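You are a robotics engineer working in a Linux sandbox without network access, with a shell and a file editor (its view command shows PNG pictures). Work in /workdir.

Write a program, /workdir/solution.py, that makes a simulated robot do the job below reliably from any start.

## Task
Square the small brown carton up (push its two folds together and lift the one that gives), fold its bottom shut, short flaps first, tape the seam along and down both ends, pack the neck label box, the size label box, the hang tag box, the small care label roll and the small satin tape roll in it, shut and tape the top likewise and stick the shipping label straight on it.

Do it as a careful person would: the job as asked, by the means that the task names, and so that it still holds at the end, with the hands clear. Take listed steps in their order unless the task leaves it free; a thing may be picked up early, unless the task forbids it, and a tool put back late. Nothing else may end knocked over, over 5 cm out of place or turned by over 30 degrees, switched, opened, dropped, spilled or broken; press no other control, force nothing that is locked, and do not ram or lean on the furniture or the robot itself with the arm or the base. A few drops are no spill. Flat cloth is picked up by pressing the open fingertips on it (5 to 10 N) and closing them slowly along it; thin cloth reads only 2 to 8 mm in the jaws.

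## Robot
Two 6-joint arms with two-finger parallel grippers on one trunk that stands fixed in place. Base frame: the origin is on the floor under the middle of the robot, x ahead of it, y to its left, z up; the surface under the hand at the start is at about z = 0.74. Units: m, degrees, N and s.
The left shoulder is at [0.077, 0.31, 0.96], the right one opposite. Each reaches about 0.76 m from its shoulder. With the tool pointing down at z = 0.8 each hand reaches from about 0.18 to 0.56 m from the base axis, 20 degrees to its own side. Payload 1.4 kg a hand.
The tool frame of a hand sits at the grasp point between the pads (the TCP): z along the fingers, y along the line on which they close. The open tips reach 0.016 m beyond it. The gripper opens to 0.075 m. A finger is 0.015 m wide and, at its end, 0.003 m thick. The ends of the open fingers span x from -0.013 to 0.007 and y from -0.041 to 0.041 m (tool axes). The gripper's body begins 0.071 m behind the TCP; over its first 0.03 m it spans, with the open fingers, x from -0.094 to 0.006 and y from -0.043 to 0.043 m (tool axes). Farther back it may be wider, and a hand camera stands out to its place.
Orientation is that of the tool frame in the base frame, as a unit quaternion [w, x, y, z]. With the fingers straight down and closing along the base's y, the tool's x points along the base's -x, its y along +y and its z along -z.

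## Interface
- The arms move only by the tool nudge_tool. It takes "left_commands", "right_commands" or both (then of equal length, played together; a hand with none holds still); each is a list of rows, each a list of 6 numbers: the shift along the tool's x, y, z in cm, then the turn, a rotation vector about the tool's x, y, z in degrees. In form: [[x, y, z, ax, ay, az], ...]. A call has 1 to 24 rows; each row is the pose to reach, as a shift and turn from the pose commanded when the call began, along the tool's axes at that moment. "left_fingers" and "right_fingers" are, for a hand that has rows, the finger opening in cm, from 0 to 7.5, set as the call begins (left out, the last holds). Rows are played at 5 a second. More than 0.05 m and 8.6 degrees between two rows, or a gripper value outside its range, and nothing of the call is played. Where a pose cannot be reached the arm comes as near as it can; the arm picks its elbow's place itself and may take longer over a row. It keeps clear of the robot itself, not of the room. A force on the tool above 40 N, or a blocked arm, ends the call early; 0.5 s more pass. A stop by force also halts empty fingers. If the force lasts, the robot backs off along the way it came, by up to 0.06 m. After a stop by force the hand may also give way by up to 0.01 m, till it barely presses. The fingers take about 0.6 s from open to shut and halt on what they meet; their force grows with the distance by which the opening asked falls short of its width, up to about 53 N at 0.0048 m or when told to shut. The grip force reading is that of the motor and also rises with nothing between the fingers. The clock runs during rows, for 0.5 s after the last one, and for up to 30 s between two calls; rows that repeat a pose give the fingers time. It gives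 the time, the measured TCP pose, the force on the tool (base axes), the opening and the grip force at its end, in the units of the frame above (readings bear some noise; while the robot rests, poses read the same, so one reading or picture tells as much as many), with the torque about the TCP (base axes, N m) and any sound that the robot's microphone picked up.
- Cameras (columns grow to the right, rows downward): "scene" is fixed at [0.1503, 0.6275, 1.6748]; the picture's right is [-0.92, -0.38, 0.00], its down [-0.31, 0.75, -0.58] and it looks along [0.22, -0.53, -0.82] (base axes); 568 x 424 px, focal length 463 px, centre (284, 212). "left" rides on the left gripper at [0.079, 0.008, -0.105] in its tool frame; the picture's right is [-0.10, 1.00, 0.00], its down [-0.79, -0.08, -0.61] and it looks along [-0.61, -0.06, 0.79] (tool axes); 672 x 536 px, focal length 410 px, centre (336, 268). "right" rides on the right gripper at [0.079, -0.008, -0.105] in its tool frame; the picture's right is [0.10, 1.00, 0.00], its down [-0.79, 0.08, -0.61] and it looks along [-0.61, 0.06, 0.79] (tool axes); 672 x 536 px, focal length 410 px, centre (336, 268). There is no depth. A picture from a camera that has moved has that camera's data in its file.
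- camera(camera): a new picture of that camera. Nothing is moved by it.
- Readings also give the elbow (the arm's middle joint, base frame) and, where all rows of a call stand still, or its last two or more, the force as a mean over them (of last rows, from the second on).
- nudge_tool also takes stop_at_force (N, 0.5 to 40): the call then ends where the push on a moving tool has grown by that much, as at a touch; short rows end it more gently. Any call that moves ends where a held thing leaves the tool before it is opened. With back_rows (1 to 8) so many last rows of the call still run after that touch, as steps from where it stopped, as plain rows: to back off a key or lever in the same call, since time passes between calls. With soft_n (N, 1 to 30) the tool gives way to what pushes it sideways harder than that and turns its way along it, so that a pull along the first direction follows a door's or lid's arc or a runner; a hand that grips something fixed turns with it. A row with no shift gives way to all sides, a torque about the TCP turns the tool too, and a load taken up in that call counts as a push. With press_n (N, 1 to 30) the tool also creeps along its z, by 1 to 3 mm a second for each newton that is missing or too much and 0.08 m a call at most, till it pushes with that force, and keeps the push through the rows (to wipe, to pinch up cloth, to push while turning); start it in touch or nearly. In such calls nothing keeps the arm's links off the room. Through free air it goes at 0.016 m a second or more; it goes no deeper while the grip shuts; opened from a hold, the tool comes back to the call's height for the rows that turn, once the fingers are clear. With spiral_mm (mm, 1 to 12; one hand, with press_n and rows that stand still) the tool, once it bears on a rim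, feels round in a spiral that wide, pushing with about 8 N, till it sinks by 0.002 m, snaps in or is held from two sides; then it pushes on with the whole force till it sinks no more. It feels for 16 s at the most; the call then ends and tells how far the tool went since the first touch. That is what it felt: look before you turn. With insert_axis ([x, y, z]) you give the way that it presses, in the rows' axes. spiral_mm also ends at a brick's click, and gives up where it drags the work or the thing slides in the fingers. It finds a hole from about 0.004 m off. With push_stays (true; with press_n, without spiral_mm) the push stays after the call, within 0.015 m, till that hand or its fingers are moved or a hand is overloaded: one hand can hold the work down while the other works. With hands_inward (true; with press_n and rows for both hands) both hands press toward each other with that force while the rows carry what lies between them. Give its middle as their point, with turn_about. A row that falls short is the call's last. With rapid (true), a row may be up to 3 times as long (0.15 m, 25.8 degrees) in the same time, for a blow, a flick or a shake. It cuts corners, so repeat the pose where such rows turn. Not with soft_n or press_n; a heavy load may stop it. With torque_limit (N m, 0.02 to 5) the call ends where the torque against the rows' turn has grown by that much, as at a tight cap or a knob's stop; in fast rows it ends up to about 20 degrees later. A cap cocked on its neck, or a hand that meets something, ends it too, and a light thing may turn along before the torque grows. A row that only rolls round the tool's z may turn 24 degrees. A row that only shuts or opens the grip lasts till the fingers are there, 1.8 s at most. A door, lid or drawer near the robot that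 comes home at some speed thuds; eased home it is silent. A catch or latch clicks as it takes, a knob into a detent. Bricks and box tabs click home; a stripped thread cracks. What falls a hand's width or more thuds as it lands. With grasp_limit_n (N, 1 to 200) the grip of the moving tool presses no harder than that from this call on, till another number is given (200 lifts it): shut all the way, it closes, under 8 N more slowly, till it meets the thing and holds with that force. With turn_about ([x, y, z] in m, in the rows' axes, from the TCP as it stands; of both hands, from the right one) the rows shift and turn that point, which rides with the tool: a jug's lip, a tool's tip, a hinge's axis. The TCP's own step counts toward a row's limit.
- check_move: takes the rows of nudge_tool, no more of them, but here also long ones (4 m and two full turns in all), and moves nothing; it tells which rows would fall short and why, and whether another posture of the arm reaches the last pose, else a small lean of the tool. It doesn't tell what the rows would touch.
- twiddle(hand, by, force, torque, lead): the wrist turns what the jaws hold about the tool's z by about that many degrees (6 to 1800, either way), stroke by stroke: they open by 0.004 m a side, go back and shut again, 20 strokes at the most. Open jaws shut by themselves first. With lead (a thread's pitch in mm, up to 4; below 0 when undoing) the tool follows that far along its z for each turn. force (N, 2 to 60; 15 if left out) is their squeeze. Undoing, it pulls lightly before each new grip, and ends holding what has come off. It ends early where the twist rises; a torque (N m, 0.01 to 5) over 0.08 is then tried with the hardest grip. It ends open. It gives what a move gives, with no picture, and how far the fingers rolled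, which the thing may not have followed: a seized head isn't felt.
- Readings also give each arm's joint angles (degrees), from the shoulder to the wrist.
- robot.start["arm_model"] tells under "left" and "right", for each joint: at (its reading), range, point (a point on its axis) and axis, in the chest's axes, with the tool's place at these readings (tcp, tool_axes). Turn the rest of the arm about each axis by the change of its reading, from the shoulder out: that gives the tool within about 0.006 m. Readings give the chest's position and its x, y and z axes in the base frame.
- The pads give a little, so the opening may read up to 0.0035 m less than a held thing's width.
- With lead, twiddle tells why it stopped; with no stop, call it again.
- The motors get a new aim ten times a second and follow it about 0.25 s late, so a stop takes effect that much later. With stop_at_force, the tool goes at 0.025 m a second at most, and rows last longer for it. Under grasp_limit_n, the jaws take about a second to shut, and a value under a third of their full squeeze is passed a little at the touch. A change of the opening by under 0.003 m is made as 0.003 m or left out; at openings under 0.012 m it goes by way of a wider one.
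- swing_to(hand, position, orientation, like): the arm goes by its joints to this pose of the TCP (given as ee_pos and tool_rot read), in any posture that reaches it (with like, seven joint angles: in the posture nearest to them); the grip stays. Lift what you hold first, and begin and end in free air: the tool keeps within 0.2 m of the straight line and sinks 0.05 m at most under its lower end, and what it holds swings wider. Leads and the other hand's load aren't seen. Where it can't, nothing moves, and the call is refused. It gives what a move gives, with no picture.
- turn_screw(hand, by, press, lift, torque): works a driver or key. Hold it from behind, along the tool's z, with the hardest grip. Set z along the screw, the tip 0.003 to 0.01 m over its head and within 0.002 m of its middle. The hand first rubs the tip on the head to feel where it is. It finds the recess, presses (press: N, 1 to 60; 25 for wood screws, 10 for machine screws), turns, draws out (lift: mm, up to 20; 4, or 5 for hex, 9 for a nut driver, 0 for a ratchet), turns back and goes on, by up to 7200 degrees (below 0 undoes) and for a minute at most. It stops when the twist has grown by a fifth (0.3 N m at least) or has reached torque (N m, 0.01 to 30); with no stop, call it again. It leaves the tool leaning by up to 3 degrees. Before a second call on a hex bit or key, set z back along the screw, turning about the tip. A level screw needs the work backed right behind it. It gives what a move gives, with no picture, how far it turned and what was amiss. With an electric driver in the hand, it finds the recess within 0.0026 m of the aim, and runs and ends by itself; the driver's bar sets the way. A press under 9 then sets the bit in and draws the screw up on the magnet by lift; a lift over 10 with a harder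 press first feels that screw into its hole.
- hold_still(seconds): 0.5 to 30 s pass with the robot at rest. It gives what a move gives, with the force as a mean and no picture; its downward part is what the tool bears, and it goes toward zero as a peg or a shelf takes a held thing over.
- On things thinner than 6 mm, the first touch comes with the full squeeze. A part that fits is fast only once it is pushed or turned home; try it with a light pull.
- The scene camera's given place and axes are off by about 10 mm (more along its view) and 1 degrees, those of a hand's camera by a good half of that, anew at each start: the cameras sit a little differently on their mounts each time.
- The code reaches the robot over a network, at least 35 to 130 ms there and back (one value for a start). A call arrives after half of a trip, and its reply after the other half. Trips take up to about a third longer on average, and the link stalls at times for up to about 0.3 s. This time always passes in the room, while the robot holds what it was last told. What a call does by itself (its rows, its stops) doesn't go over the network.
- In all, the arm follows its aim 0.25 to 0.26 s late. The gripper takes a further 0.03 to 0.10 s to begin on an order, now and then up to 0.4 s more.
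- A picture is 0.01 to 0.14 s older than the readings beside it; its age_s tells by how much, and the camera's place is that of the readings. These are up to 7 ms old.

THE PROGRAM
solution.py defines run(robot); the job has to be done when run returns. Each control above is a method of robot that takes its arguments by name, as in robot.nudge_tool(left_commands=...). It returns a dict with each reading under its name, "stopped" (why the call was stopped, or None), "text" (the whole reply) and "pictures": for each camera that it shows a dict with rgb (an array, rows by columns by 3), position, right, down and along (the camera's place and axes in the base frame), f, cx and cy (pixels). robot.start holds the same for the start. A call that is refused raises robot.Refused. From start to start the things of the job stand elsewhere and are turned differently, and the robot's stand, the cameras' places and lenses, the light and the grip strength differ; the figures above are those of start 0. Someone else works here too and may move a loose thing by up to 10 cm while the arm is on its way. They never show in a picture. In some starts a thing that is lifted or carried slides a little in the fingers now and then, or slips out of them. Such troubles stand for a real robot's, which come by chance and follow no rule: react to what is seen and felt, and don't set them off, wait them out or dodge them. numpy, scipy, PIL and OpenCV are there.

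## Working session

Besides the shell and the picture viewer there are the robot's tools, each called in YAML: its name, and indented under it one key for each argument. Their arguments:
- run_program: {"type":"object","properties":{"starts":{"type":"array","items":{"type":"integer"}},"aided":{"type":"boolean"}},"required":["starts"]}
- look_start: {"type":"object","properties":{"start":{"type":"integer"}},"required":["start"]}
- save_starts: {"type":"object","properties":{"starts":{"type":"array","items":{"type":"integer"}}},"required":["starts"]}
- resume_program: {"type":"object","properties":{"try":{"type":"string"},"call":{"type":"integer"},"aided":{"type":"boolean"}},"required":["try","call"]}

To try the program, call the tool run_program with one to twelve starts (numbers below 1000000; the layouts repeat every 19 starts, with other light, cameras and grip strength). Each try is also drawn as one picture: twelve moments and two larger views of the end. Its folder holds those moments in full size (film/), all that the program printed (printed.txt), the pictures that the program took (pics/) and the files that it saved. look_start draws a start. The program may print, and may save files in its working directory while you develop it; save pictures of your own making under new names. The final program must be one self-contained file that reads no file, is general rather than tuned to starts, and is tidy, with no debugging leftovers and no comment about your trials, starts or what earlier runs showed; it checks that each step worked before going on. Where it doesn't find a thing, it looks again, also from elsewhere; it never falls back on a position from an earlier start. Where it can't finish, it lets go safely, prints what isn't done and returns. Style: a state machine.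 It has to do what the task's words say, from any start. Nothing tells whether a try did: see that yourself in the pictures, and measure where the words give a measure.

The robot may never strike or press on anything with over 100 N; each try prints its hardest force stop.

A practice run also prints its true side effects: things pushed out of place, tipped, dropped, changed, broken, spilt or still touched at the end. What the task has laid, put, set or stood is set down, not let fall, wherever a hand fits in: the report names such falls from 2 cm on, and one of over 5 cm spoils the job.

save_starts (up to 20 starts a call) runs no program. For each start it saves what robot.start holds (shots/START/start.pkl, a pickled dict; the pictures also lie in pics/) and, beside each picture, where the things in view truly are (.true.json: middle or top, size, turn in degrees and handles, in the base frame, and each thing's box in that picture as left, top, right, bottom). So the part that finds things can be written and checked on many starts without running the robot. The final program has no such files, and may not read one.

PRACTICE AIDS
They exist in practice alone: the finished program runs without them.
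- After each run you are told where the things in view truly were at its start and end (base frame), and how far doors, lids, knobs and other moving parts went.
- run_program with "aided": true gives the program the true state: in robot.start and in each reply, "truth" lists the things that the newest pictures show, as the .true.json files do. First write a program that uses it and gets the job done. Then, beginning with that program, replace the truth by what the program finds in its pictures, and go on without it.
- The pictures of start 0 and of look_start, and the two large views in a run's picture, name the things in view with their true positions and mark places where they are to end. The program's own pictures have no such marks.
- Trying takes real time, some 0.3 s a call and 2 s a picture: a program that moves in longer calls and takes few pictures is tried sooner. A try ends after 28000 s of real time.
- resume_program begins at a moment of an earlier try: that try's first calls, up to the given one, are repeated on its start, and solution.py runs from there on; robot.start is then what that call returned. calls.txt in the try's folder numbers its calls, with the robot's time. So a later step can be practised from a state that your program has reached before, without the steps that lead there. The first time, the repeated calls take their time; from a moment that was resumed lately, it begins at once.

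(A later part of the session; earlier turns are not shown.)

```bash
    def pack(self):
        """Packs the next good; one that stands awkwardly is first put down somewhere handier."""
        if not self.unpacked:
            self.done.add('goods packed')
            return self.review_station
        left, carton, good = self.left, self.carton, self.scene[self.unpacked[0]]
        grasp = self.layout.packing_grasp(good)
        if grasp is None:
            relocation = self.layout.relocation(good, clearing=False)
            require(relocation, f'the {good.name} is out of reach')
            self.relocate(*relocation)
            return self.pack
        good = self.pick(grasp)
        berthed = BERTHS[good.name].holding(good, carton)
        T, opening = grasp.pose(berthed), good.size[1] + 0.012
        way = threaded(left, shifted(T, carton.toward((0, 0.006, 0.006))), opening, left.held, carton)
        self.move({left: way[-1]}, past=[good])
        require(abs(left.width - good.size[1]) < 0.007, 'the thing slipped out')
        self.play(left.along(way[::-1] + [raised(T, 0.003), T]))
        self.check_lag(left, 0.02, f'the {good.name} did not go in')
        self.release(left, opening)
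        del self.scene[self.unpacked.pop(0)]
        self.play(left.along(way))
        self.rig.photograph(left)
        return self.pack

    def stick_label(self):
        """Peels the label off its feeder, lays its free end on the far flap, lets go and presses it down."""
        left, right, carton = self.left, self.right, self.carton
        self.move({left: left.rest})
        label = self.eyes.look(self.scene['shipping label'], [right])
        slant = self.layout.label_slant(label, carton)
        before, pinch, *way_off = peeling_poses(label, slant)
        self.move({right: before}, 0.03)
        self.play(right.to(pinch, step=0.01))
        self.play(right.stay(4, grip=0.0))
        self.play(right.to(*way_off, step=0.01))
        self.move({right: laying_pose(carton, slant, 0.04), left: raised(dab_pose(carton, 0.06), 0.06)}, 0.0, [label])
        self.play(right.to(laying_pose(carton, slant, -0.008), step=0.01))
        self.dab(0.035)
        self.play(right.stay(3, grip=0.015))
        T = shifted(laying_pose(carton, slant, 0), carton.toward((-0.012, -0.035, 0)))
        self.play(right.to(T, shifted(T, carton.toward((-0.045, -0.035, 0.04))), step=0.01))
        self.scene.note(Label(*carton.at(LABEL_ACROSS, 0, 0)[:2], carton.yaw + 90, TABLE + 2 * LID))
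        self.move({right: right.rest})
        for along, across in ((0, 0), (-0.036, 0.018), (-0.036, -0.018), (0.036, -0.018), (0.036, 0.018)):
            self.dab(along, across)
        self.lift(left)
        return self.check_label

    def dab(self, along, across=0.0):
        T = dab_pose(self.carton, along, across)
        self.play(self.left.to(raised(self.left.goal, 0.012), raised(T, 0.012), T, push=[ZERO]))
        self.play(self.left.stay(2, -5 * EZ))

    def check_label(self):
        meant = self.scene['shipping label']
        label = self.eyes.look(meant, [self.left])
        require(near(label, meant, 0.03, 10), 'the label is not where it should be')
        self.done.add('label stuck on')
        return self.return_gun

    def return_gun(self):
        if not self.swing_gun(self.gun_home):
            return self.return_gun
        self.done.add('tape gun put back')
        return self.withdraw

    def withdraw(self):
        self.move({arm: arm.rest for arm in self.arms})


def run(robot):
    Job(robot).run()
E
python - <<'E'
def sub(f,a,b,n=1):
    s=open(f).read(); assert s.count(a)>=1,(f,a); open(f,'w').write(s.replace(a,b) if n==0 else s.replace(a,b,n))
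f='/workdir/src/h_eyes.py'
s=open(f).read()
i=s.index("    def match(self"); j=s.index("    def glance(self")
s=s[:i]+'''    def match(self, states, views, spreads):
        """The thing as the pictures show it, starting from the states that it may be in; or None."""
        others, spreads, best = self.scene.others(states[0]), unknowns(states[0], spreads), (None, MATCH)
        for fitting, state in itertools.product((fit, find), states):
            found, quality = fitting(state, views, spreads, others)
            if quality > best[1]:
                best = replace(found, yaw=state.yaw + wrap(found.yaw - state.yaw, state.period)), quality
            if best[1] > SURE or (best[0] and state is states[-1]):
                return self.scene.note(best[0])
        return None

    def look(self, thing, arms, otherwise=(), **spreads):
        """Looks at a thing that is expected in that state, or else in others; spreads name what may differ."""
        views = []
        self.scene.note(thing)
        size = np.ptp(thing.points(), axis=0).max()
        for further in (0.0, 0.08):
            distances = (0.17 + 0.45 * size + further, 0.3 + 0.6 * size + further)
            points = thing.points()[::3 if isinstance(thing, Carton) else 1]
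            views += self.shoot(dict.fromkeys(arms, points), self.scene.boxes(), distances, (40, 80), views)
            found = views and self.match([thing, *otherwise], views, {**PLACE, **spreads})
            if found:
                return found
        if isinstance(thing, Carton):
            raise Setback('the carton does not look as it should')
        return self.seek(thing, views, arms, [])

'''+s[j:]
s=s.replace("self.match(thing, [self.rig.photograph(arm)], PLACE)","self.match([thing], [self.rig.photograph(arm)], PLACE)")
s=s.replace("MATCH = 0.55","MATCH, SURE = 0.55, 0.78").replace("def find(thing, views, others, spreads=None):","def find(thing, views, spreads, others):").replace("{**(spreads or {}), 'x'","{**spreads, 'x'")
s=s.replace("find(Board(0, 0, 0), views, self.scene.values())","find(Board(0, 0, 0), views, {}, self.scene.values())").replace("find(thing, new, self.scene.others(thing))","find(thing, new, {}, self.scene.others(thing))").replace("best[1] > 0.8:","best[1] > SURE:")
open(f,'w').write(s)
E
python dev/build.py; awk 'length>120{print FILENAME": "FNR}' src/*.py
cat > tmp/t4.py <<'E'
import sys; sys.path.insert(0,'/workdir/dev')
from offline import *
ims=[]
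for k in map(int,sys.argv[1:]):
    rig,views,truth,c=calibrated(k); t=time.process_time(); sc=Scene(); sc.note(c)
    for th in (Board(0,0,0),Gun(.45,-.5,0),Label(.6,-.3,0),*sorted(GOODS,key=lambda g:g.colour)[::-1]):
        f,q=find(th,views,{},sc.others(th)); T=next((v for n,v in truth.items() if th.name in n and 'inside' not in n),None)
        if q>.3: sc.note(f)
        print(k,th.name,round(q,2),f.place*vec(1000,1000,1),T and (T['centre'][:2],T['yaw']),round(time.process_time()-t,1))
    tb=Table(views); pickle.dump((sc,tb),open(f'/workdir/tmp/scene{k}.pkl','wb'))
    im=np.zeros((420,672,3),'u1'); px=lambda P:np.c_[(.8-P[:,1])*380,(1-P[:,0])*380].astype(np.int32)
    G=np.stack(np.meshgrid(1-np.arange(420)/380,.8-np.arange(672)/380,indexing='ij'),-1); im[tb.margin(G)>0]=(90,120,170)
    for th in sc.values():
        for s in th.solids(): cv2.polylines(im,[cv2.convexHull(px(s))],True,(255,200,0),1)
    ims+=[im,overlay(views[1],sc.values())]
sheet(ims,4,.55)
E
python tmp/t4.py 1 5 6 8 11
```

```text
2404 lines; longest 123
src/j_layout.py: 211
src/j_layout.py: 215
src/k_job.py: 426
1 board 0.96 [ 510.98 -374.87  -42.31] None 0.2
1 tape gun 0.58 [  -5.48 -679.91   47.63] None 0.5
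1 shipping label 0.61 [ 199.82 -528.31  -66.07] ([0.194, -0.531], -156.0) 0.9
1 care label roll 0.61 [ 515.45 -238.05    0.  ] ([0.555, -0.107], -15.0) 1.3
1 hang tag box 0.93 [ 436.26 -309.82    1.54] ([0.432, -0.31], -178.0) 1.4
1 size label box 0.74 [425.   107.65   9.09] ([0.423, 0.1], 9.0) 1.6
1 neck label box 0.8 [319.95  25.88  42.53] ([0.318, 0.024], 42.0) 1.7
1 satin tape roll 0.0 [0. 0. 0.] ([0.511, -0.24], -67.0) 1.8
5 board 0.89 [ 766.55 -104.96   -3.65] None 0.2
5 tape gun 0.68 [ 482.65 -607.1   -13.19] ([0.489, -0.601], -10.0) 0.6
5 shipping label 0.71 [ 624.15 -416.27  -27.74] ([0.627, -0.404], -117.0) 1.1
5 care label roll 0.56 [367.42 177.72   0.  ] ([0.397, 0.094], -67.0) 1.4
5 hang tag box 0.79 [539.06 236.47   0.87] ([0.528, 0.247], 2.0) 1.6
5 size label box 0.9 [602.88  29.    80.38] ([0.597, 0.041], -98.0) 1.7
5 neck label box 0.75 [514.13  90.6   72.4 ] ([0.505, 0.1], 74.0) 1.9
5 satin tape roll 0.0 [0. 0. 0.] ([0.359, 0.185], -109.0) 1.9
6 board 0.81 [625.86 234.51  -4.28] None 0.2
6 tape gun 0.86 [ 331.74 -423.07   -9.13] ([0.321, -0.42], -8.0) 0.4
6 shipping label 0.53 [ 513.03 -226.66   -1.95] ([0.502, -0.223], -92.0) 0.9
6 care label roll 0.68 [402.76 333.83   0.  ] ([0.389, 0.331], -14.0) 1.2
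6 hang tag box 0.74 [442.64 457.26 -14.05] ([0.427, 0.453], -14.0) 1.4
6 size label box 0.78 [225.74 437.15 -61.24] ([0.212, 0.432], -60.0) 1.5
6 neck label box 0.88 [423.4  205.07 -78.44] ([0.41, 0.203], -78.0) 1.7
6 satin tape roll 0.89 [265.76 279.82   0.  ] ([0.252, 0.277], 135.0) 1.8
8 board 0.62 [818.64 -28.38   2.12] None 0.3
8 tape gun 0.65 [ 579.62 -509.85    5.92] ([0.575, -0.51], 8.0) 0.8
8 shipping label 0.85 [ 791.36 -368.33   -2.75] ([0.786, -0.368], -92.0) 1.0
8 care label roll 0.6 [535.58 104.04   0.  ] ([0.528, 0.102], 179.0) 1.3
8 hang tag box 0.81 [734.86 -75.63  52.7 ] ([0.726, -0.075], 53.0) 1.5
8 size label box 0.79 [707.62 231.86 -69.18] ([0.697, 0.232], 112.0) 1.6
8 neck label box 0.91 [457.12 207.85 -88.11] ([0.448, 0.207], -88.0) 1.8
8 satin tape roll 0.91 [647.14  56.46   0.  ] ([0.64, 0.057], 59.0) 1.9
11 board 0.92 [ 645.4  -106.34    0.85] None 0.2
11 tape gun 0.8 [ 379.15 -491.23  -11.78] ([0.382, -0.491], -11.0) 0.4
11 shipping label 0.61 [ 596.79 -409.02  -13.31] ([0.599, -0.407], -103.0) 0.9
11 care label roll 0.64 [518.76 112.13   0.  ] ([0.385, 0.277], 178.0) 1.2
11 hang tag box 0.85 [355.18 115.91 -82.22] ([0.353, 0.115], 98.0) 1.3
11 size label box 0.83 [267.92 256.94  67.56] ([0.266, 0.254], -112.0) 1.5
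11 neck label box 0.84 [563.24 242.94  60.69] ([0.559, 0.243], 61.0) 1.6
11 satin tape roll 0.0 [0. 0. 0.] ([0.517, 0.112], 46.0) 1.7
```

View /workdir/tmp/m.png

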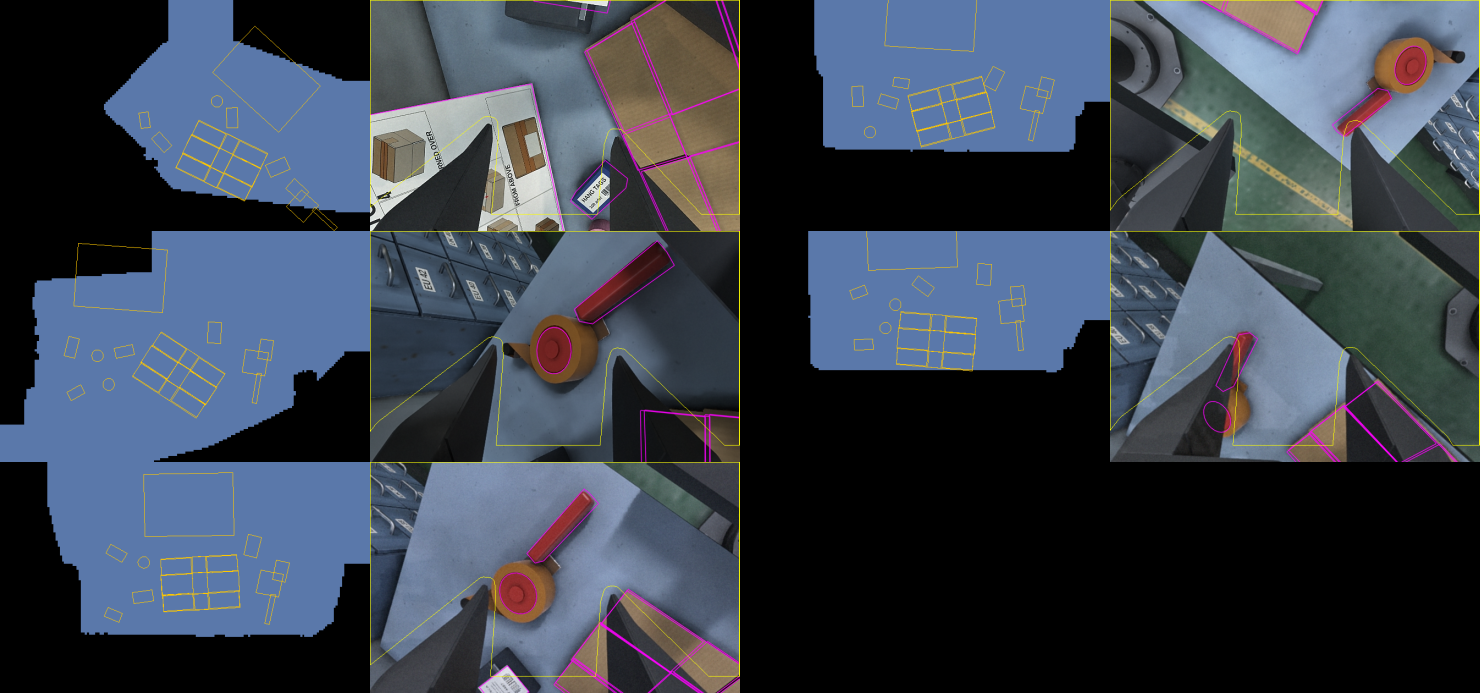

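```bash
cd /workdir && ls && wc -l src/*.py
```

```text
build
dev
pics
runs
shots
solution.py
src
start0
tmp
   161 src/a_geometry.py
   178 src/b_arm.py
   131 src/c_planning.py
   129 src/d_rig.py
   223 src/e_models.py
   146 src/f_vision.py
   234 src/g_fitting.py
   203 src/h_eyes.py
   252 src/i_handling.py
   225 src/j_layout.py
   515 src/k_job.py
  2397 total
```

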